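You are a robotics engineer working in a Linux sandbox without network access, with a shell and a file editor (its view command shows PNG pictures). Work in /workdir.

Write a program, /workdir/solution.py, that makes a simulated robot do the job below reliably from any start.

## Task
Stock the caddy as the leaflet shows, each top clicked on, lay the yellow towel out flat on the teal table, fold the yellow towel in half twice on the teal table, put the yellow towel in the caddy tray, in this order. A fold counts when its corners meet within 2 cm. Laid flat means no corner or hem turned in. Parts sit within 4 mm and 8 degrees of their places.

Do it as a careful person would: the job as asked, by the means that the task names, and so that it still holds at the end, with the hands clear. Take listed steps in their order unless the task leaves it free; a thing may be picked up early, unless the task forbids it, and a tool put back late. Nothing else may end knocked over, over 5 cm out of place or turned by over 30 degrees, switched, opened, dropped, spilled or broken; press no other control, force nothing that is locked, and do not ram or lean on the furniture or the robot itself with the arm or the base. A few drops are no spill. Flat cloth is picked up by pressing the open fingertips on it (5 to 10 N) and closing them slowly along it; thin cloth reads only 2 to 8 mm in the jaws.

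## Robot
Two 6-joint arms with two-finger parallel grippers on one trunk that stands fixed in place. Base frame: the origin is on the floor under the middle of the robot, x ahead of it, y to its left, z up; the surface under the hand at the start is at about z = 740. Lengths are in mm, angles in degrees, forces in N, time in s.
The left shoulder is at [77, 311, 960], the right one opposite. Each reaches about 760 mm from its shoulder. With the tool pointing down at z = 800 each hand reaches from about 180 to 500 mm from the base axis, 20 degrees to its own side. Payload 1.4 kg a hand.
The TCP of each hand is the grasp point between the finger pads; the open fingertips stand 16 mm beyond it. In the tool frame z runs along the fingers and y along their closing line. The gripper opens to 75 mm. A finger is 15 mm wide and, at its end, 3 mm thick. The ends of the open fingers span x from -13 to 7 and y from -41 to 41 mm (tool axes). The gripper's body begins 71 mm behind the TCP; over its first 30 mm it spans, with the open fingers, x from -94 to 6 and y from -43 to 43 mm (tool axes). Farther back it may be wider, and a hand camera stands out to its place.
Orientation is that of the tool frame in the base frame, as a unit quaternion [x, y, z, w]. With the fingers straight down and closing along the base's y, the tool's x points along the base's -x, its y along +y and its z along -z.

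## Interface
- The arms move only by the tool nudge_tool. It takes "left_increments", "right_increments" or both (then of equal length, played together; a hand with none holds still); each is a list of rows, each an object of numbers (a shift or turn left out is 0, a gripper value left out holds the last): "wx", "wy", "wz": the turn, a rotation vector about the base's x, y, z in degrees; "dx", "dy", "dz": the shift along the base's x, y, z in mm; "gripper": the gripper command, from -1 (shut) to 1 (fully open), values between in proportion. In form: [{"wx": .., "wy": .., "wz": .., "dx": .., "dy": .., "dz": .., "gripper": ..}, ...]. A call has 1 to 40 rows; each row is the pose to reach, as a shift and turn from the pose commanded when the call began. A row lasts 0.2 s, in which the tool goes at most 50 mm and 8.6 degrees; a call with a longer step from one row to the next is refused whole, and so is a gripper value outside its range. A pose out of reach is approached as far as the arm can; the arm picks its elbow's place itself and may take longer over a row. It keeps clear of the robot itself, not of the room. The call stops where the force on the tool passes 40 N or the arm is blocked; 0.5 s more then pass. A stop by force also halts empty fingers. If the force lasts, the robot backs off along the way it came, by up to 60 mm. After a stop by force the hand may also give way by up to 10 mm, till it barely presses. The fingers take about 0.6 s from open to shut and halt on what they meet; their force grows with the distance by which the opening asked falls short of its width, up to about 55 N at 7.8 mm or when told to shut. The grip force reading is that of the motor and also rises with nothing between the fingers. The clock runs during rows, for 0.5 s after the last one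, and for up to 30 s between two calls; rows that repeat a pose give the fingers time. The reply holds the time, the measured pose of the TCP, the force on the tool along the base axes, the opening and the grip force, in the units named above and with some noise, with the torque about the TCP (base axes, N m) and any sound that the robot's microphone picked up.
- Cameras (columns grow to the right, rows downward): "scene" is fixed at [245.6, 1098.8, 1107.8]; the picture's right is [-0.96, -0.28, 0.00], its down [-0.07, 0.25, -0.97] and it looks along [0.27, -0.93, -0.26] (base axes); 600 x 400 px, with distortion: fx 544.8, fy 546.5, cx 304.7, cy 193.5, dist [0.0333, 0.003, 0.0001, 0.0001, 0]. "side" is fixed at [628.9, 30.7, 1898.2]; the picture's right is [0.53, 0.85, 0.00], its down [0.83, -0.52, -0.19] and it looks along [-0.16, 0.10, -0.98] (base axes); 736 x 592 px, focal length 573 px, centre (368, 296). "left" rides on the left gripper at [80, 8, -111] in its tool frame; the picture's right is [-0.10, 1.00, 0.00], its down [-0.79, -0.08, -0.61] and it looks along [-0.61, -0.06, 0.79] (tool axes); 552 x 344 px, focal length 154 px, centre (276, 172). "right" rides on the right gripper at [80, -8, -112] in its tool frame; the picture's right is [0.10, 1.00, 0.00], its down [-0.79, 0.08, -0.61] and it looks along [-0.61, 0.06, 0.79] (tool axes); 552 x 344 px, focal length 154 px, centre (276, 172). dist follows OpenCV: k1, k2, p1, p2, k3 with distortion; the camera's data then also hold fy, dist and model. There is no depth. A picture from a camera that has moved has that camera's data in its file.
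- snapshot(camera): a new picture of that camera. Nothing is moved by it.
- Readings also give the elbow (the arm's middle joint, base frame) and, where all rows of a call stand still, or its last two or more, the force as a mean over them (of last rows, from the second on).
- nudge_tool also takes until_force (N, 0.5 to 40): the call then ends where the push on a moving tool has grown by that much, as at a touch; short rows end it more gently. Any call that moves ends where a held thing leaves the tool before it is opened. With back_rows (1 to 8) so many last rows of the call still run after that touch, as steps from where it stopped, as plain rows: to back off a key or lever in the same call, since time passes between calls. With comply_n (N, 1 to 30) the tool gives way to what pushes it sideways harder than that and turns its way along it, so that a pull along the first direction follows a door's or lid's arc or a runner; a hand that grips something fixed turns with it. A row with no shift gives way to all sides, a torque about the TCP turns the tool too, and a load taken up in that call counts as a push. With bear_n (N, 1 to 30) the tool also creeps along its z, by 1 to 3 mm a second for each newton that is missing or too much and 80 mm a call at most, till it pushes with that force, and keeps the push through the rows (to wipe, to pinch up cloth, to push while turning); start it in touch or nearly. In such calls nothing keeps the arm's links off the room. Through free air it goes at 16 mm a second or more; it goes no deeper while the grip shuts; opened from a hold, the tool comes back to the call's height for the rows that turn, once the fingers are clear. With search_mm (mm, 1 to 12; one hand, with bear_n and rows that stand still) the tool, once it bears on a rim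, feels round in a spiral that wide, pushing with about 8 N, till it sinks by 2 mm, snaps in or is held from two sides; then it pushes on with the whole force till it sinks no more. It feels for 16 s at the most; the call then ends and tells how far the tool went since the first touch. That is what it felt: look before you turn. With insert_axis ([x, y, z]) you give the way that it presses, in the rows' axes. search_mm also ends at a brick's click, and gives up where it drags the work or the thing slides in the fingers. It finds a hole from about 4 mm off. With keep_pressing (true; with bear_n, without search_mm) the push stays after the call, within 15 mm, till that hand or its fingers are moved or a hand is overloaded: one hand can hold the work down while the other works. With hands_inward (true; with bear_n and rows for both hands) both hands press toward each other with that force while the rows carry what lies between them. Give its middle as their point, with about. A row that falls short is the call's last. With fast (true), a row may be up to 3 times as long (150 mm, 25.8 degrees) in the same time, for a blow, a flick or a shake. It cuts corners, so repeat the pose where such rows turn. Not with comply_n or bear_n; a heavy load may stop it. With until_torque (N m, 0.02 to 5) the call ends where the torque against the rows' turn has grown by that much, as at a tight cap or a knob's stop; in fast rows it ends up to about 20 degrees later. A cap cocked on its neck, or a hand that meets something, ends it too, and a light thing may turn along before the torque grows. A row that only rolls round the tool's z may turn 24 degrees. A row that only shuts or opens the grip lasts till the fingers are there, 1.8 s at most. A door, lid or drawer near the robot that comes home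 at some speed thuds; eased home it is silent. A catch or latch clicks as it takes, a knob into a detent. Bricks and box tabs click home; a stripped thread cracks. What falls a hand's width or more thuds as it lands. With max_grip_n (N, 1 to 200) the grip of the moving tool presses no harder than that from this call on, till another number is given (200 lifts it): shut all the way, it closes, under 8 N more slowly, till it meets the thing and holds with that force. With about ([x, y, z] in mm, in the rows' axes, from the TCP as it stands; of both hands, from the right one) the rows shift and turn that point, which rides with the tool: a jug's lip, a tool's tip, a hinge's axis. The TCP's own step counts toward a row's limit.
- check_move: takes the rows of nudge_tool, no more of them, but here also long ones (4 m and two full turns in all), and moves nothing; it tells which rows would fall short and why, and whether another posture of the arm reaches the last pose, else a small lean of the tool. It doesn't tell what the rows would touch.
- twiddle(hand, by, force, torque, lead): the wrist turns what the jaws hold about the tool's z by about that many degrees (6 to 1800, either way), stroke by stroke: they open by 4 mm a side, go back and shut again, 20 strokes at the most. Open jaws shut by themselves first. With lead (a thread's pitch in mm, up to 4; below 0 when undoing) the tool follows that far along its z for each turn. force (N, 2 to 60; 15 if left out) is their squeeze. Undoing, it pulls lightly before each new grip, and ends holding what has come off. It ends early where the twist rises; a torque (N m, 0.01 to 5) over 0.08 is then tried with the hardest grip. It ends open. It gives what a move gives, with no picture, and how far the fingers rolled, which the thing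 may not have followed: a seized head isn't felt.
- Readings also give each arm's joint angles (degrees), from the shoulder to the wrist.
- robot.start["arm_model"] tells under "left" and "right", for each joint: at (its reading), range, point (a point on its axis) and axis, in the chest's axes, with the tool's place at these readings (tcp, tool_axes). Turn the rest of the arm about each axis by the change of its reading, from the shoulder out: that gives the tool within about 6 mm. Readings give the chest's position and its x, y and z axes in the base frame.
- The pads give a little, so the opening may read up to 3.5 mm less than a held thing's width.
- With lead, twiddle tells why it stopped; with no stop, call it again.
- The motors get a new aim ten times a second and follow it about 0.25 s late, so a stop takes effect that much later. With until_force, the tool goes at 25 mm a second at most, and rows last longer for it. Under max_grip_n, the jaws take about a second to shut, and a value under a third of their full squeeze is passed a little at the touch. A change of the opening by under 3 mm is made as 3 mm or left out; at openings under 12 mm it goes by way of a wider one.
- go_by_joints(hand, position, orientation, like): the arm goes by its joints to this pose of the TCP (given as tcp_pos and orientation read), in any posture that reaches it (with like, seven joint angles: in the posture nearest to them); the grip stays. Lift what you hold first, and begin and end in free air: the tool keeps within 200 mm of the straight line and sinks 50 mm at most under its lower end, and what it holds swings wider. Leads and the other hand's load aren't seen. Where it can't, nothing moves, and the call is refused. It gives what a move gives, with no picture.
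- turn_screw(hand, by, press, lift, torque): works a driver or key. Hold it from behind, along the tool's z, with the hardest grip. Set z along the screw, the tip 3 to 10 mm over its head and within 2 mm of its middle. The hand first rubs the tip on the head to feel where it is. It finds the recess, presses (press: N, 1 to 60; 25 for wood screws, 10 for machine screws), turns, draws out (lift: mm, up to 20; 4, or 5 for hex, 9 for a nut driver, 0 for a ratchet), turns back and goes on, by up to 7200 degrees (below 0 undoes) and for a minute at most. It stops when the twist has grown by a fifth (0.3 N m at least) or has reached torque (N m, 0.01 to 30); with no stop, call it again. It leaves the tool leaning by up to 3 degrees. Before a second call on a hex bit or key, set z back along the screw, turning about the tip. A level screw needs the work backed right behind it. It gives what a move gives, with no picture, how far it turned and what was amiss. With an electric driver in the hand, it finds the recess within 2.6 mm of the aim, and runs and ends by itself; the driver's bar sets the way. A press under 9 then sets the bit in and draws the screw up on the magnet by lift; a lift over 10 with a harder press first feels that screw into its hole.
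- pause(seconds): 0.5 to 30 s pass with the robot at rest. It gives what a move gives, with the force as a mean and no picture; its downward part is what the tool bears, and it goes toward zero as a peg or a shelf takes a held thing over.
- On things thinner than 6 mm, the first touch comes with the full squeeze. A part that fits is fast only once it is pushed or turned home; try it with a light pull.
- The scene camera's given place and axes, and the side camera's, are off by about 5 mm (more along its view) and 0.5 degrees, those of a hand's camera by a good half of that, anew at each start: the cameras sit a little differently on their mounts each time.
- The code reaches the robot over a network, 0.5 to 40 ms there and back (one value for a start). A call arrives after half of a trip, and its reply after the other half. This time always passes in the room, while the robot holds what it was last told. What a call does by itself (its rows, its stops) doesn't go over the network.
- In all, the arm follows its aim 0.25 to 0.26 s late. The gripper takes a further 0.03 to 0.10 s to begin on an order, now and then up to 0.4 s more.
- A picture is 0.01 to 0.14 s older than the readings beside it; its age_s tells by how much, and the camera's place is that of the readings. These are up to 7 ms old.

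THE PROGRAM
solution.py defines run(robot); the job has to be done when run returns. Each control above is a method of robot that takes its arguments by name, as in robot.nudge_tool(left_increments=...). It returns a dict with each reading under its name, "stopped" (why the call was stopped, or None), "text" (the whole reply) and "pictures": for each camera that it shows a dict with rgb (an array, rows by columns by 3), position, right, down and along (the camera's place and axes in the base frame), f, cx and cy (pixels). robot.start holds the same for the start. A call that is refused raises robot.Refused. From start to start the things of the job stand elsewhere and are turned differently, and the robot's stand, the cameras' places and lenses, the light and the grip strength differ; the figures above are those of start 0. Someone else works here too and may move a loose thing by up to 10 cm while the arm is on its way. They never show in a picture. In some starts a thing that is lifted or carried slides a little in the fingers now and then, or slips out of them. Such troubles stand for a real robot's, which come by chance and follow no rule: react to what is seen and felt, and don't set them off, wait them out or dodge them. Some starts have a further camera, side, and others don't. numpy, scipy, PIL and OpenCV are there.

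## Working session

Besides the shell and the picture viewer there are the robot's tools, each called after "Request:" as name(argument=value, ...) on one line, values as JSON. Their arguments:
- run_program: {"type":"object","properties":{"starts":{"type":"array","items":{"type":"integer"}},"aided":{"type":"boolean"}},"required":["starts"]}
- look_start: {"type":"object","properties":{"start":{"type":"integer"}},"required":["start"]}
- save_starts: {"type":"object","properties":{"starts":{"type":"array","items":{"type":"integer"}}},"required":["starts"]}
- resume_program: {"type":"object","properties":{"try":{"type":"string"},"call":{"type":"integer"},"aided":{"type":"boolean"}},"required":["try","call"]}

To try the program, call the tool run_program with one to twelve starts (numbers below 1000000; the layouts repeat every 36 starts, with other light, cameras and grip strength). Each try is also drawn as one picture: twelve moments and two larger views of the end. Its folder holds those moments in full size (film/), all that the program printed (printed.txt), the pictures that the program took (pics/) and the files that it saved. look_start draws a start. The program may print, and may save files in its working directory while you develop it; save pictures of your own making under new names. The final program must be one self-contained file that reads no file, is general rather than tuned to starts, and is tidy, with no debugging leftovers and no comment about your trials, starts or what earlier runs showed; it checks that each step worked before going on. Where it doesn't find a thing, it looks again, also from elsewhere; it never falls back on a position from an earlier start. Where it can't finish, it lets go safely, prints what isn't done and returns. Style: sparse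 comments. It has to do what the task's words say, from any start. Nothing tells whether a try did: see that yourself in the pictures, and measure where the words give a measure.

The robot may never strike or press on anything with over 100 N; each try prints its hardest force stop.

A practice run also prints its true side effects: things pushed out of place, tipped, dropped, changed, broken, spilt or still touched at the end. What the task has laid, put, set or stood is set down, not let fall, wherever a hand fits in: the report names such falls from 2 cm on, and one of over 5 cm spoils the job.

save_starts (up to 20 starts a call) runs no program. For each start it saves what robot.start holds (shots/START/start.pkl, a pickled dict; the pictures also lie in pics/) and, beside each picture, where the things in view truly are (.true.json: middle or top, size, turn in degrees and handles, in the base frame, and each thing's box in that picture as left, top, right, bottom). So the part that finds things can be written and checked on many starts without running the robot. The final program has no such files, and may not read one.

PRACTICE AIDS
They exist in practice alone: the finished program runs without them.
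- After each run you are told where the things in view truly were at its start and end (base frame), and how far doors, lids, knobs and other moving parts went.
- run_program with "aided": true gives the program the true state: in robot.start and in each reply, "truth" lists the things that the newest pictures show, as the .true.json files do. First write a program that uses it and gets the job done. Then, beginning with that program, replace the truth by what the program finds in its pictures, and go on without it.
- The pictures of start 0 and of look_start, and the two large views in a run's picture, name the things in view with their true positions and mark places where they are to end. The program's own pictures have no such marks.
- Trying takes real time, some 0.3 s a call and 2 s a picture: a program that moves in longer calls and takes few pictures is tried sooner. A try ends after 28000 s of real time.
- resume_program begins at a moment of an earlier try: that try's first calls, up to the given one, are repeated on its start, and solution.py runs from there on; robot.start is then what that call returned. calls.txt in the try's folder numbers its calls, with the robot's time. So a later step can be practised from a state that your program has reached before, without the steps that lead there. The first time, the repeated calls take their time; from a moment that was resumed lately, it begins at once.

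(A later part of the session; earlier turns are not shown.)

```bash
cd /workdir && ls && wc -l src/*.py && cat build.py && cat src/a_base.py
```

```text
__pycache__
build.py
cache
calib.pkl
common.py
dev.py
ed.py
kin.py
layout.txt
off.py
pics
plot.py
runs
samples.py
sheet.py
shots
solution.py
src
src_v008
start0
surveys.py
t1.py
t10.py
t11.py
t12.py
t13.py
t14.py
t15.py
t16.py
t17.py
t18.py
t19.py
t2.py
t20.py
t21.py
t22.py
t23.py
t24.py
t25.py
t26.py
t27.py
t28.py
t29.py
t3.py
t30.py
t31.py
t32.py
t4.py
t5.py
t6.py
t7.py
t8.py
t9.py
tail_survey.py
v
vis0.py
  163 src/a_base.py
  235 src/b_view.py
  278 src/c_scene.py
  224 src/d_parts.py
  190 src/e_motion.py
  161 src/f_look.py
  281 src/g_stock.py
    9 src/y_main.py
   92 src/z_dev.py
 1633 total
import sys,glob,re
def text(final=False,tail=None):
    s=''.join(open(f).read() for f in sorted(glob.glob('/workdir/src/[a-y]_*.py')))
    if final: return ''.join(l for l in s.splitlines(True) if '#dev' not in l)
    return s+open('/workdir/src/z_dev.py').read()+(open(tail).read() if tail else '')
if __name__=='__main__':
    a=sys.argv[1:]
    open('/workdir/solution.py','w').write(text('final' in a,a[0] if a and a[0]!='final' else None))
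"""Stock the caddy, lay the towel flat, fold it twice and put it in the tray.

The hand cameras first calibrate both arms against the caddy and the table. All places are
in that calibrated frame (mm), with the table's top at z = TABLE.
"""
import copy

import cv2
import numpy as np

TABLE = 740.0
TIP = 16.0
OPEN = 75.0
UP = np.array([0.0, 0.0, 1.0])
DOWN = np.diag([-1.0, 1.0, -1.0])
norm = np.linalg.norm


class Failure(Exception):
    pass


def turn(vector):
    return cv2.Rodrigues(np.asarray(vector, float))[0]


def turn_of(rotation):
    return cv2.Rodrigues(np.ascontiguousarray(rotation))[0].ravel()


def unit(vector):
    return vector / (norm(vector, axis=-1, keepdims=True) + 1e-12)


def heading(degrees):
    return np.array([np.cos(np.radians(degrees)), np.sin(np.radians(degrees))])


def bearing(vector):
    return float(np.degrees(np.arctan2(vector[1], vector[0])))


def wrap(degrees, period=360.0):
    return (degrees + period / 2) % period - period / 2


def at_height(xy, height):
    return np.array([xy[0], xy[1], TABLE + height])


def attitude(yaw, tilt=0.0, lean=0.0):
    """The tool with its back toward yaw, its fingers swung that way by tilt and leftward by lean."""
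    yaw, tilt, lean = np.radians([yaw, tilt, lean])
    return turn([0, 0, yaw]) @ turn([0, -tilt, 0]) @ turn([lean, 0, 0]) @ DOWN


def rings(profile, count=40):
    angles = np.linspace(0, 2 * np.pi, count, endpoint=False)
    return np.vstack([np.c_[r * np.cos(angles), r * np.sin(angles), np.full(count, z)] for r, z in profile])


def line(a, b, count, margin=0.0):
    return np.asarray(a, float) + np.linspace(margin, 1 - margin, count)[:, None] * np.subtract(b, a)


class Model:
    """An arm's kinematics, with the errors of its joint readings, its camera mount and its base."""

    JOINTS = [0, 1, 3, 4, 5, 6]
    # Joint offsets, mount shift, mount turn, base shift, base tilt, sag of four joints per N m.
    MEAN = np.r_[np.zeros(16), np.radians([-0.9, 0.04, 0.0, 0.35, 0.6])]
    SPREAD = np.r_[np.radians([0.5, 0.7, 0.7, 3, 3, 3]), 3.5, 3, 3.5, np.radians([0.35] * 3), 12, 4, 4,
                   np.radians([0.25, 0.4, 0.04, 0.04, 0.3, 0.4])]
    PLAY = np.radians([0.1, 0.05, 0.05, 0.07, 0.07, 0.07])
    MASSES = np.array([1.4, 1.0, 0.4, 0.4, 0.9])
    STIFFNESS = np.array([78.0, 78.0, 78.0, 11.0, 10.0, 10.0])

    def __init__(self, start, side):
        told, chest = start["arm_model"][side], np.array(start["chest position"]).round()
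        self.zero = np.radians(told["at"])[self.JOINTS]
        self.limits = np.radians(told["range"])[self.JOINTS] + np.radians([2, -2])
        self.points = np.array(told["point"])[self.JOINTS] + chest
        self.axes = unit(np.array(told["axis"])[self.JOINTS])
        self.tcp = np.array(told["tcp"]) + chest
        self.frame = turn(turn_of(np.array(told["tool_axes"]).T))
        self.base = self.points[0]
        picture = start["pictures"][side]
        p, R = self.chain(np.radians(start[side + "_joint angles"])[self.JOINTS])[:2]
        self.mount = (picture["position"] - p) @ R
        self.mount_axes = R.T @ turn(turn_of(np.column_stack([picture[k] for k in ("right", "down", "along")])))
        self.errors = self.MEAN.copy()
        self.fingers = None

    def chain(self, q):
        R, t, points, axes = np.eye(3), np.zeros(3), [], []
        for point, axis, angle in zip(self.points, self.axes, q - self.zero):
            points.append(R @ point + t)
            axes.append(R @ axis)
            step = turn(axis * angle)
            t, R = t + R @ (point - step @ point), R @ step
        return R @ self.tcp + t, R @ self.frame, np.array(points), np.array(axes)

    def load(self, q):
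        p, R, points, axes = self.chain(q)
        centres = np.vstack([(points[1:4] + points[2:5]) / 2, points[5], p + R @ [-35, 0, -100]])
        arms = [self.MASSES[j - 1:] @ (centres[j - 1:] - points[j]) for j in range(1, 5)]
        return 9.81e-3 * (np.cross(arms, -UP) * axes[1:5]).sum(1)

    def offsets(self, q):
        return self.errors[:6] + np.r_[0, self.errors[17:] * self.load(q), 0]

    def tool(self, q):
        p, R = self.chain(q + self.offsets(q))[:2]
        tilt = turn([*self.errors[15:17], 0])
        return self.base + self.errors[12:15] + tilt @ (p - self.base), tilt @ R

    def eye(self):
        """The camera's place and axes in the tool frame."""
        return self.mount + self.errors[6:9], turn(self.errors[9:12]) @ self.mount_axes

    def camera(self, q):
        """The camera's pose, and how its shift and turn follow from the errors."""
        (p, R), (shift, axes) = self.tool(q), self.eye()
        place = p + R @ shift
        read, frame, points, spins = self.chain(q + self.errors[:6])
        joints = np.r_[np.cross(spins, read + frame @ shift - points).T, spins.T]
        slope = np.zeros((6, len(self.errors)))
        slope[:, :6], slope[:, 17:] = joints, joints[:, 1:5] * self.load(q)
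        slope[:3, 6:9], slope[3:, 9:12], slope[:3, 12:15] = R, R, np.eye(3)
        slope[:, 15:17] = np.r_[np.cross(np.eye(3)[:2], place - self.base).T, np.eye(3)[:, :2]]
        return place, R @ axes, slope

    def joints(self, p, R):
        """The joint readings that bring the tool to this pose, and by how much they miss it."""
        tilt = turn([*self.errors[15:17], 0])
        p, R = self.base + tilt.T @ (p - self.base - self.errors[12:15]), tilt.T @ R
        radial = bearing(p - self.base)
        swing = np.degrees(np.arctan2(R[:2, 2] @ heading(radial), -R[2, 2]))
        way = self.axes[0, 2]
        q = np.radians([way * radial, 50, 90, 50 - swing, 90, way * wrap(radial + 90 - bearing(R[:, 1]))])
        low, high = self.limits.T + self.errors[:6]
        for _ in range(40):
            q = np.clip(q, low, high)
            got, frame, points, axes = self.chain(q)
            miss = np.r_[p - got, 200 * turn_of(R @ frame.T)]
            if norm(miss) < 0.05:
                break
            J = np.r_[np.cross(axes, got - points).T, 200 * axes.T]
            step = np.linalg.solve(J.T @ J + 25 * np.eye(6), J.T @ miss)
            q = q + step * min(1, 0.4 / (np.abs(step).max() + 1e-9))
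        return q - self.offsets(q - self.errors[:6]), norm(miss)

    def reaches(self, p, R, spare=6.0):
        outward = np.r_[heading(bearing(p - self.base)), 0]
        return self.joints(p + spare * outward, R)[1] < 0.5

    def command(self, p, R, force=None):
        """The pose to ask for, so that the soft joints rest at (p, R) and push with that force."""
        q = self.joints(p, R)[0]
        if force is not None:
            got, _, points, axes = self.chain(q)
            q = q + 1e-3 * np.cross(axes, got - points) @ force / self.STIFFNESS
        return self.chain(q)[:2]
```

```bash
cd /workdir && cat src/b_view.py src/c_scene.py
```

```text
def finger(side, opening):
    """The corners of a finger in the tool frame."""
    corners = [(5, 0, 17), (-8, 0, 17), (5, 3, 17), (-8, 3, 17), (5, 8, -11), (-22, 0, -4), (-40, 0, -24),
               (5, 25, -52), (5, 25, -69), (5, 0, -69), (-60, 0, -69), (5, 5, -85)]
    return (np.array(corners, float) + [0, opening / 2, 0]) * [1, side, 1]


HAND = np.array([(x, y, z) for x, z in ((5, -57), (5, -90), (-20, -125), (-90, -125), (-90, -71))
                 for y in (-45, 45)], float)


def sample(image, pixels):
    flat = np.asarray(pixels, np.float32).reshape(-1, 2) - 0.5
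    padded = np.r_[flat, np.zeros((-len(flat) % 1024 + 1024, 2), np.float32)].reshape(-1, 1024, 2)
    values = cv2.remap(image, padded, None, cv2.INTER_LINEAR, borderMode=cv2.BORDER_CONSTANT)
    return values.reshape((-1,) + image.shape[2:])[:len(flat)].reshape(pixels.shape[:-1] + image.shape[2:])


def blur(image, sigma):
    return cv2.GaussianBlur(np.asarray(image, np.float32), (0, 0), sigma)


def disc(radius):
    size = 2 * int(round(radius)) + 1
    return cv2.getStructuringElement(cv2.MORPH_ELLIPSE, (size, size))


def mean_under(image, kernel):
    return cv2.filter2D(np.float32(image), -1, np.float32(kernel / kernel.sum()), borderType=cv2.BORDER_CONSTANT)


def paint(mask, pixels, value, grow=0):
    hull = cv2.convexHull(np.clip(pixels, -2000, 2000).round().astype(np.int32))
    cv2.fillConvexPoly(mask, hull, value)
    if grow:
        cv2.polylines(mask, [hull], True, value, 2 * grow)


def find_edges(image, at, normals, span, weights=None):
    """The strongest colour step across each point (toward the given colour, if any), and its size."""
    steps = np.arange(-span - 1.5, span + 1.6, 0.5)
    profile = sample(image, at[:, None] + steps[:, None] * normals[:, None])
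    jump, steps = profile[:, 4:] - profile[:, :-4], steps[2:-2]
    size = norm(jump, axis=2) / np.sqrt(3) if weights is None else jump @ weights
    best = np.argmax(size * np.exp(-0.25 * (steps / span) ** 2), axis=1)
    inner, rows = np.clip(best, 1, len(steps) - 2), np.arange(len(at))
    before, peak, after = (size[rows, inner + k] for k in (-1, 0, 1))
    offset = steps[inner] + 0.25 * np.clip((before - after) / np.minimum(before - 2 * peak + after, -1e-6), -2, 2)
    return at + offset[:, None] * normals, np.where(best == inner, peak, 0)


class Trunk:
    """The slab that carries the robot's shoulders."""

    FRONT, TOP, SIDE = 152.0, 885.0, 400.0

    @classmethod
    def gap(cls, points):
        return np.maximum(points[..., 0] - cls.FRONT, points[..., 2] - cls.TOP)

    @classmethod
    def hides(cls, eye, rays):
        x, y = (eye[k] + rays[..., k] * (cls.TOP - eye[2]) / np.minimum(rays[..., 2], -1e-3) for k in (0, 1))
        return (eye[2] > cls.TOP) & (x < cls.FRONT + 3) & (x > -200) & (np.abs(y) < cls.SIDE)


class View:
    """A picture of a hand camera, with its pose and the edges that were matched in it."""

    TEAL = np.array([-0.31, -0.02])
    # Ranges of red, blue and lightness.
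    SHADES = {"teal": ((-9, -0.16), (-0.15, 0.2), (-1.2, 9)), "wood": ((0.15, 0.6), (-0.7, -0.2), (-9, 9)),
              "yellow": ((-0.1, 0.45), (-9, -0.65), (-9, 9)), "cream": ((-0.14, 0.18), (-0.65, -0.22), (0.15, 9)),
              "white": ((-0.12, 0.15), (-0.2, 0.1), (-0.05, 9)), "grey": ((-0.12, 0.2), (-0.15, 0.1), (-9, -0.05)),
              "green": ((-9, -0.1), (-9, -0.16), (-9, 9)), "purple": ((0.05, 9), (0.3, 9), (-9, 9)),
              "black": ((-0.15, 0.2), (-0.2, 0.15), (-9, 0.3)), "navy": ((-0.15, 0.35), (0.15, 0.9), (-9, 0)),
              "orange": ((0.55, 9), (-9, -0.2), (-9, 9))}

    def __init__(self, model, q, opening, picture):
        self.model, self.q, self.opening = model, q, opening
        self.focal, self.centre = picture["f"], np.array([picture["cx"], picture["cy"]])
        self.rgb = picture["rgb"].astype(np.float32)
        self.play, self.marks = np.zeros(6), []
        self.place()
        self.mask_hand()
        self.classify()

    def place(self):
        p, R, self.slope = self.model.camera(self.q)
        self.p, self.R = p + self.play[:3], turn(self.play[3:]) @ R
        joints = self.slope[:, :6] * self.model.PLAY
        self.slack = joints @ joints.T + np.diag([0.3] * 3 + [5e-4] * 3) ** 2

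    def forget(self):
        self.rgb = self.clear = self.red = self.blue = self.light = self.teal = self.wood = None

    def pixels(self, seen):
        return self.centre + self.focal * seen[..., :2] / np.maximum(seen[..., 2:], 1)

    def project(self, points):
        return self.pixels((points - self.p) @ self.R)

    def project_tool(self, points):
        shift, axes = self.model.eye()
        return self.pixels((points - shift) @ axes)

    def rays(self, pixels):
        return (pixels - self.centre) / self.focal @ self.R[:, :2].T + self.R[:, 2]

    def tool(self):
        shift, axes = self.model.eye()
        R = self.R @ axes.T
        return self.p - R @ shift, R

    def gradient(self, points, normals):
        """How far each point's image moves along its normal per mm that the point moves."""
        seen = (points - self.p) @ self.R
        across = np.c_[normals, -(normals * seen[:, :2]).sum(1) / seen[:, 2]]
        return self.focal / seen[:, 2:] * across @ self.R.T

    def mask_hand(self):
        mask = np.zeros(self.rgb.shape[:2], np.uint8)
        mask[3:-3, 3:-3] = 1
        for corners in (finger(-1, self.opening), finger(1, self.opening), HAND):
            paint(mask, self.project_tool(corners), 0, 10 if self.model.fingers is None else 2)
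        rays = self.rays(np.dstack(np.meshgrid(np.arange(mask.shape[1]), np.arange(mask.shape[0]))))
        self.clear = (mask * ~Trunk.hides(self.p, rays)).astype(np.float32)

    def without(self, clouds):
        """The same view, blind where these convex things are."""
        view = copy.copy(self)
        view.clear = self.clear.copy()
        for cloud in clouds:
            if ((cloud - self.p) @ self.R[:, 2]).min() > 10:
                paint(view.clear, self.project(cloud), 0, 1)
        return view

    def classify(self):
        """Colours as log ratios to green, with the cast taken out by the table's own colour."""
        logs = np.log(blur(self.rgb, 0.7) + 4)
        red, blue, light = logs[..., 0] - logs[..., 1], logs[..., 2] - logs[..., 1], logs[..., 1]
        table = (red < -0.15) & (np.abs(blue) < 0.2) & (light > 3.8) & (self.clear > 0)
        cast, level = np.zeros(2), np.log(110)
        if table.sum() > 2000:
            cast, level = [np.median(red[table]), np.median(blue[table])] - self.TEAL, np.percentile(light[table], 70)
        self.red, self.blue, self.light = red - np.float32(cast[0]), blue - np.float32(cast[1]), light - np.float32(level)
        self.teal, self.wood = self.shade("teal"), self.shade("wood")

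    def shade(self, name):
        inside = np.ones(self.red.shape, bool)
        for channel, (low, high) in zip((self.red, self.blue, self.light), self.SHADES[name]):
            inside &= (channel > low) & (channel < high)
        if name == "black":
            inside |= self.light < -1.2
        return inside.astype(np.float32)

    def sees(self, points):
        return (sample(self.clear, self.project(points)) > 0.9) & ((points - self.p) @ self.R[:, 2] > 20)

    def across(self, points, tangents):
        at = self.project(points)
        along = unit(self.project(points + 0.5 * tangents) - at)
        return at, np.c_[-along[:, 1], along[:, 0]]

    def read(self, image, points):
        """An image's values at points of the room, and whether the points are in sight."""
        pixels = self.project(points)
        return sample(image, pixels), sample(self.clear, pixels) * ((points - self.p) @ self.R[:, 2] > 20)


class Grid:
    """A patch of the table, rows along x and columns along y."""

    def __init__(self, low, high, step):
        self.low, self.step = np.array(low, float), step
        x, y = (np.arange(a, b, step) for a, b in zip(low, high))
        self.xy = np.stack(np.meshgrid(x, y, indexing="ij"), axis=-1).astype(np.float32)

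    def points(self, height):
        return np.dstack([self.xy, np.full(self.xy.shape[:2], TABLE + height, np.float32)])

    def average(self, views, pick, height, doubt=0.2, radius=0.0):
        """The mean of what the views show on a level plane (or on the sides of cylinders with that radius),
        and how much of it they see."""
        points, total, weight = self.points(height), 0.0, 0.0
        for view in views:
            offset = view.p - points
            normals = unit(offset * [1, 1, 0]) if radius else UP
            values, seen = view.read(pick(view), points + radius * normals)
            facing = np.clip((unit(offset - radius * normals) * normals).sum(2), 0, 1)
            seen = (seen * (300 / norm(offset, axis=2)) ** 2 * facing).astype(np.float32)
            total, weight = total + values * (seen if values.ndim == 2 else seen[..., None]), weight + seen
        share = weight + doubt + 1e-6
        return total / (share if total.ndim == 2 else share[..., None]), weight / share

    def best(self, score):
        cell = np.unravel_index(np.argmax(score), score.shape)
        return self.xy[cell].astype(float), float(score[cell])

    def patch(self, radius):
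        reach = self.step * np.ceil(radius / self.step)
        return Grid((-reach, -reach), (reach + self.step / 2, reach + self.step / 2), self.step).xy

    def cells(self, xy):
        return ((np.asarray(xy) - self.low) / self.step)[..., ::-1]


def fit_fingers(views):
    """Finds the open fingers in the mean of the views: the fingertips' middle in the camera's frame."""
    view, image = views[0], np.mean([view.rgb for view in views], axis=0)
    inner = np.array([(-8.8, 0.8, 14.5), (-22.8, 0.8, -4.5), (-40.8, 0.8, -24.5)], float)
    outer = np.array([(4.2, 3.8, 14.5), (4.2, 8.6, -11.5), (4.2, 24.3, -48.5)], float)
    points, tangents = [], []
    for side in (-1, 1):
        for edge, way in ((inner, 1), (outer, -1)):
            edge = (edge + [0, view.opening / 2, 0]) * [1, side, 1]
            for a, b in zip(edge, edge[1:]):
                points.append(line(a, b, 10, 0.1))
                tangents.append(np.tile(unit(b - a) * side * way, (10, 1)))
    shift, axes = view.model.eye()
    points, tangents = (np.vstack(points) - shift) @ axes, np.vstack(tangents) @ axes
    along = unit(view.pixels(points + tangents) - view.pixels(points))
    normals, moved = np.c_[-along[:, 1], along[:, 0]], np.zeros(3)
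    for span in (14, 10, 6, 4, 3, 2, 2):
        seen = points + moved
        at = view.pixels(seen)
        found, size = find_edges(image, at, normals, span, np.array([0, 0.5, 0.5]))
        miss = ((found - at) * normals).sum(1)
        J = view.focal / seen[:, 2:] * np.c_[normals, -(normals * seen[:, :2]).sum(1) / seen[:, 2]]
        weight = (size > 5) / (1 + (miss / (0.4 * span)) ** 2)
        moved = moved + np.linalg.solve(J.T @ (J * weight[:, None]) + 0.02 * np.eye(3), J.T @ (weight * miss))
    if np.mean((size > 5) & (np.abs(miss) < 1)) > 0.6:
        view.model.fingers = (np.zeros(3) - shift) @ axes + moved


TOWARD_TEAL = np.array([-1.0, 0.5, 0.5])


class Landmark:
    """Something at rest on the table, with a place (x, y, yaw) that the pictures refine."""

    SPREAD = np.array([40.0, 40.0, 1e-4])

    def __init__(self, xy, yaw=0.0):
        self.pose = np.array([xy[0], xy[1], yaw], float)
        self.first = self.pose.copy()

    @property
    def xy(self):
        return self.pose[:2].copy()

    def world(self, local):
        return np.asarray(local, float) @ turn([0, 0, self.pose[2]]).T + at_height(self.pose, 0)

    def local(self, points):
        return (points - at_height(self.pose, 0)) @ turn([0, 0, self.pose[2]])

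    def slope(self, points, gradient):
        return np.c_[gradient[:, :2], (gradient * np.cross(UP, points - at_height(self.pose, 0))).sum(1)]

    def border(self, view):
        """Points, tangents and trust along the thing's border with the teal top."""
        return np.zeros((0, 3)), np.zeros((0, 3)), np.zeros(0)

    def match(self, view, span):
        """Model points in sight, their normals, the edges found there and the trust in each."""
        points, tangents, trust = self.border(view)
        seen = view.sees(points)
        points, trust, (at, normals) = points[seen], trust[seen], view.across(points[seen], tangents[seen])
        found, size = find_edges(view.rgb, at, normals, span, TOWARD_TEAL)
        good = (size > 8) & (sample(view.teal, found + 2.5 * normals) > 0.5)
        good &= sample(view.clear, found - 3 * normals) > 0.9
        return points, normals, found, trust * good * self.accepts(view, found - 2 * normals)

    def accepts(self, view, inside):
        return sample(view.teal, inside) < 0.5


class TableEdge(Landmark):
    def __init__(self, xy, outward, length):
        super().__init__(xy)
        self.outward, self.length = np.array([*outward, 0.0]), length

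    def border(self, view):
        along = np.cross(self.outward, UP)
        points = self.world(line(-along * self.length / 2, along * self.length / 2, int(self.length / 20)))
        above = (self.world(np.zeros(3)) - view.p) @ self.outward > 15
        points = points[above & (norm(points - view.p, axis=1) < 750)]
        return points, np.tile(along, (len(points), 1)), np.full(len(points), 0.5)


class Caddy(Landmark):
    SPREAD = np.array([40.0, 40.0, np.radians(3)])
    HALF = np.array([113.0, 148.0])
    WALL, BLOCK, FLOOR = 28.5, 23.7, 8.0
    TRAY = (0, 35, FLOOR)
    WELLS = {"bottle": (72, -113, 20.8), "applicator": (0, -113, 24.8), "tin": (-72, -113, 26.8)}

    def __init__(self, xy, yaw=0.0):
        super().__init__(xy, yaw)
        self.filled = set()

    def well(self, name):
        return self.world([*self.WELLS[name][:2], self.BLOCK])

    def border(self, view):
        (x, y), eye, pieces = self.HALF, self.local(view.p)[:2], []
        for a, b, top in (((x, y), (-x, y), self.WALL), ((-x, y), (-x, -72), self.WALL),
                          ((-x, -84), (-x, -y), self.BLOCK), ((-x, -y), (x, -y), self.BLOCK),
                          ((x, -y), (x, -84), self.BLOCK), ((x, -72), (x, y), self.WALL)):
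            along, count = unit(np.subtract(b, a)), int(norm(np.subtract(b, a)) / 10)
            height = 0.0 if (eye - a) @ [along[1], -along[0]] > 0 else top
            pieces.append((line((*a, height), (*b, height), count, 0.04), np.tile([*along, 0], (count, 1)),
                           np.full(count, 1.0 if height else 0.3)))
        points, tangents, trust = (np.concatenate(column) for column in zip(*pieces))
        return self.world(points), tangents @ turn([0, 0, self.pose[2]]).T, trust

    def accepts(self, view, inside):
        return sample(view.wood, inside) > 0.5

    def gap(self, points):
        local = self.local(points)
        block = (np.abs(local) - [*self.HALF, self.BLOCK + 1]).max(-1)
        return np.minimum(block, (np.abs(local - [0, 35, 0]) - [113, 113, self.WALL + 1.5]).max(-1))

    def match(self, view, span):
        matches = [super().match(view, span)]
        for name, (_, _, radius) in self.WELLS.items():
            if span <= 3 and name not in self.filled and norm(self.well(name) - view.p) < 420:
                rim = rings([(radius, 0)], 24)
                rim = rim[view.sees(rim + self.well(name))]
                at, normals = view.across(rim + self.well(name), np.cross(UP, rim) / radius)
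                found, size = find_edges(view.rgb, at, normals, span, np.full(3, 1 / 3))
                good = (size > 8) & (sample(view.wood, found + 2 * normals) > 0.5)
                matches.append((rim + self.well(name), normals, found, 1.0 * good))
        return tuple(np.concatenate(column) for column in zip(*matches))

    def refine(self, views):
        for span in (8, 6, 4, 3, 2):
            H, g = np.diag([0.01, 0.01, 10.0]), np.zeros(3)
            for view in views:
                match = self.match(view, span)
                miss, weight, gradient, _ = equations(view, *match, 0.3 * span)
                J = self.slope(match[0], gradient)
                H, g = H + J.T @ (J * weight[:, None]), g + J.T @ (weight * miss)
            self.pose -= np.linalg.solve(H, g)
        self.first = self.pose.copy()

    @classmethod
    def search(cls, views, yaws=(0,)):
        grid = Grid((120, -400), (800, 800), 4)
        wood, teal = (grid.average(views, pick, 22)[0] for pick in (lambda v: v.wood, lambda v: v.teal))
        patch, found = grid.patch(220), []
        for yaw in yaws:
            beyond = (np.abs(patch @ np.array([heading(yaw), heading(yaw + 90)]).T) - cls.HALF).max(2)
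            score = mean_under(wood - teal, beyond < 0) + 0.5 * mean_under(teal - wood, (beyond >= 0) & (beyond < 30))
            found.append((*grid.best(score), yaw))
        xy, score, yaw = max(found, key=lambda item: item[1])
        return cls(xy, np.radians(yaw)) if score > 0.25 else None


def support(view, match, within=1.2):
    """How many of a match's points lie on an edge, and how many were in sight."""
    points, normals, found, trust = match
    miss = np.abs(((view.project(points) - found) * normals).sum(1))
    return int(((trust > 0) & (miss < within)).sum()), len(points)


def equations(view, points, normals, found, trust, scale=0.6):
    miss = ((view.project(points) - found) * normals).sum(1)
    gradient = view.gradient(points, normals)
    by_camera = np.c_[-gradient, np.cross(gradient, points - view.p)]
    return miss, trust / (scale ** 2 + miss ** 2), gradient, by_camera


class Scene:
    """What is known of the table, kept in step with the arms' calibration by a bundle adjustment."""

    def __init__(self, models):
        self.models, self.views, self.kept = list(models), [], 0
        self.caddy, self.edges, self.parts = None, {}, {}
        self.leaflet, self.towel = None, None
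        self.columns, self.covariance = {}, None
        self.random = np.random.default_rng(0)

    def landmarks(self):
        return [self.caddy, *self.edges.values(), *(part for part in self.parts.values() if part.foot == 0)]

    def obstacles(self, *but):
        things = [Trunk, self.caddy, self.leaflet, self.towel, *self.parts.values()]
        return [thing for thing in things if thing is not None and thing not in but]

    def doubt(self, view):
        """The covariance of the view's pose against the caddy."""
        if self.covariance is None:
            spread = view.slope * view.model.SPREAD
            return spread @ spread.T + np.diag([20.0, 20.0, 0, 0, 0, 0]) ** 2 + view.slack
        anchor = self.caddy if self.caddy in self.columns else self.views[0].marks[0][0]
        J = np.zeros((6, len(self.covariance)))
        J[:, self.columns[view.model]] = view.slope
        J[:2, self.columns[anchor]] = -np.eye(3)[:2]
        return J @ self.covariance @ J.T + view.slack

    def scatter(self, view, doubt):
        """Tries many poses for a view whose pose is still far off, and keeps the best."""
        points, tangents, _ = (np.concatenate(c) for c in zip(*(m.border(view) for m in self.landmarks())))
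        seen = view.sees(points)
        if seen.sum() < 15:
            return
        normals, offsets = view.across(points[seen], tangents[seen])[1], points[seen] - view.p
        root, mean, spread = np.linalg.cholesky(doubt), np.zeros(6), 1.3 * np.eye(6)
        for sigma in (5, 4, 3, 2, 1.5, 1.2):
            teal, draws = blur(view.teal, sigma), mean + self.random.standard_normal((500, 6)) @ spread.T
            moves = draws @ root.T
            frames = np.array([turn(move[3:]) @ view.R for move in moves])
            at = view.pixels((offsets - moves[:, None, :3]) @ frames)
            score = (sample(teal, at + 1.5 * sigma * normals) - sample(teal, at - 1.5 * sigma * normals)).sum(1)
            elite = draws[np.argsort(0.3 * (draws ** 2).sum(1) - score)[:30]]
            mean, spread = elite.mean(0), np.linalg.cholesky(1.5 * np.cov(elite.T) + 1e-3 * np.eye(6))
        view.play = root @ mean
        view.place()

    def register(self, view):
        """Finds the view's pose from the things in it, and leaves out those that aren't where they were."""
        doubt = 2 * self.doubt(view)
        blur_px = view.focal * np.sqrt(np.trace(doubt[3:, 3:]) + np.trace(doubt[:3, :3]) / 300 ** 2)
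        if blur_px > 3.5:
            self.scatter(view, doubt)
        landmarks, firmness = self.landmarks(), np.linalg.inv(doubt)
        for span in (6, 4, 3, 3, 2, 2)[0 if blur_px > 3.5 else 2:]:
            matches = [landmark.match(view, span) for landmark in landmarks]
            joined = [np.concatenate(column) for column in zip(*matches)]
            for _ in range(2):
                miss, weight, _, J = equations(view, *joined, 0.3 * span)
                view.play = view.play - np.linalg.solve(J.T @ (J * weight[:, None]) + firmness,
                                                        J.T @ (weight * miss) + firmness @ view.play)
                view.place()
        view.marks = []
        for landmark, match in zip(landmarks, matches):
            self.mark(view, landmark, match)

    @staticmethod
    def mark(view, landmark, match):
        hits, count = support(view, match)
        if hits >= max(6, 0.4 * count):
            good = match[3] > 0
            view.marks.append((landmark, landmark.local(match[0][good]), *(item[good] for item in match[1:])))

    def add(self, view):
        self.register(view)
        if view.marks:
            self.views.append(view)
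            del self.views[self.kept:max(self.kept, len(self.views) - 24)]
            for old in self.views[:-9] if self.kept else ():
                old.forget()
            self.adjust()

    def adjust(self, rounds=2):
        landmarks = list({id(mark[0]): mark[0] for view in self.views for mark in view.marks}.values())
        blocks = ([(m, "errors", m.MEAN, np.diag(m.SPREAD ** -2.0)) for m in self.models]
                  + [(m, "pose", m.first, np.diag(m.SPREAD ** -2.0)) for m in landmarks]
                  + [(v, "play", np.zeros(6), np.linalg.inv(v.slack)) for v in self.views])
        ends = np.cumsum([len(block[2]) for block in blocks])
        columns = {block[0]: np.arange(end - len(block[2]), end) for block, end in zip(blocks, ends)}
        for _ in range(rounds):
            H, g = np.zeros((ends[-1], ends[-1])), np.zeros(ends[-1])

            def include(where, J, weight, miss):
                H[np.ix_(where, where)] += J.T @ (J * weight[:, None])
                g[where] += J.T @ (weight * miss)

            for owner, name, mean, firmness in blocks:
                H[np.ix_(columns[owner], columns[owner])] += firmness
                g[columns[owner]] += firmness @ (getattr(owner, name) - mean)
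            for model in self.models:
                if model.fingers is not None:
                    shift, axes = model.eye()
                    J = axes.T @ np.c_[-np.eye(3), np.cross(np.eye(3), shift).T]
                    include(columns[model][6:12], J, np.array([4.0, 4.0, 1.0]), -shift @ axes - model.fingers)
            for view in self.views:
                for landmark, local, normals, found, trust in view.marks:
                    points = landmark.world(local)
                    miss, weight, gradient, J = equations(view, points, normals, found, trust)
                    include(np.r_[columns[view.model], columns[landmark], columns[view]],
                            np.c_[J @ view.slope, landmark.slope(points, gradient), J], weight, miss)
            scale = np.diag(H) ** -0.5
            covariance = scale[:, None] * np.linalg.inv(H * np.outer(scale, scale)) * scale
            step = covariance @ g
            for owner, name, _, _ in blocks:
                setattr(owner, name, getattr(owner, name) - step[columns[owner]])
            for view in self.views:
                view.place()
        self.columns, self.covariance = columns, covariance

    def find_table(self, views):
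        """The near and the side edges of the teal top."""
        grid = Grid((40, -1100), (1000, 1100), 3)
        teal, seen = grid.average(views, lambda view: view.teal, 0, 0.02)

        def rise(axis, sign, part):
            inner, outer = np.roll(teal, -4 * sign, axis), np.roll(seen - teal, 4 * sign, axis)
            score = blur((inner * outer * part).sum(1 - axis)[:, None], 1.5)[12:-12, 0]
            return grid.low[axis] + grid.step * (12 + np.argmax(score)), score.max() * grid.step

        near, length = rise(0, 1, grid.xy[..., 0] < self.caddy.xy[0])
        if length > 120:
            self.edges["near"] = TableEdge((near, self.caddy.xy[1] - 300), (-1, 0), 1300)
        for name, sign in (("right", 1), ("left", -1)):
            y, length = rise(1, sign, sign * (self.caddy.xy[1] - grid.xy[..., 1]) > 200)
            if length > 150:
                self.edges[name] = TableEdge((near + 330, y), (0, -sign), 600)
```

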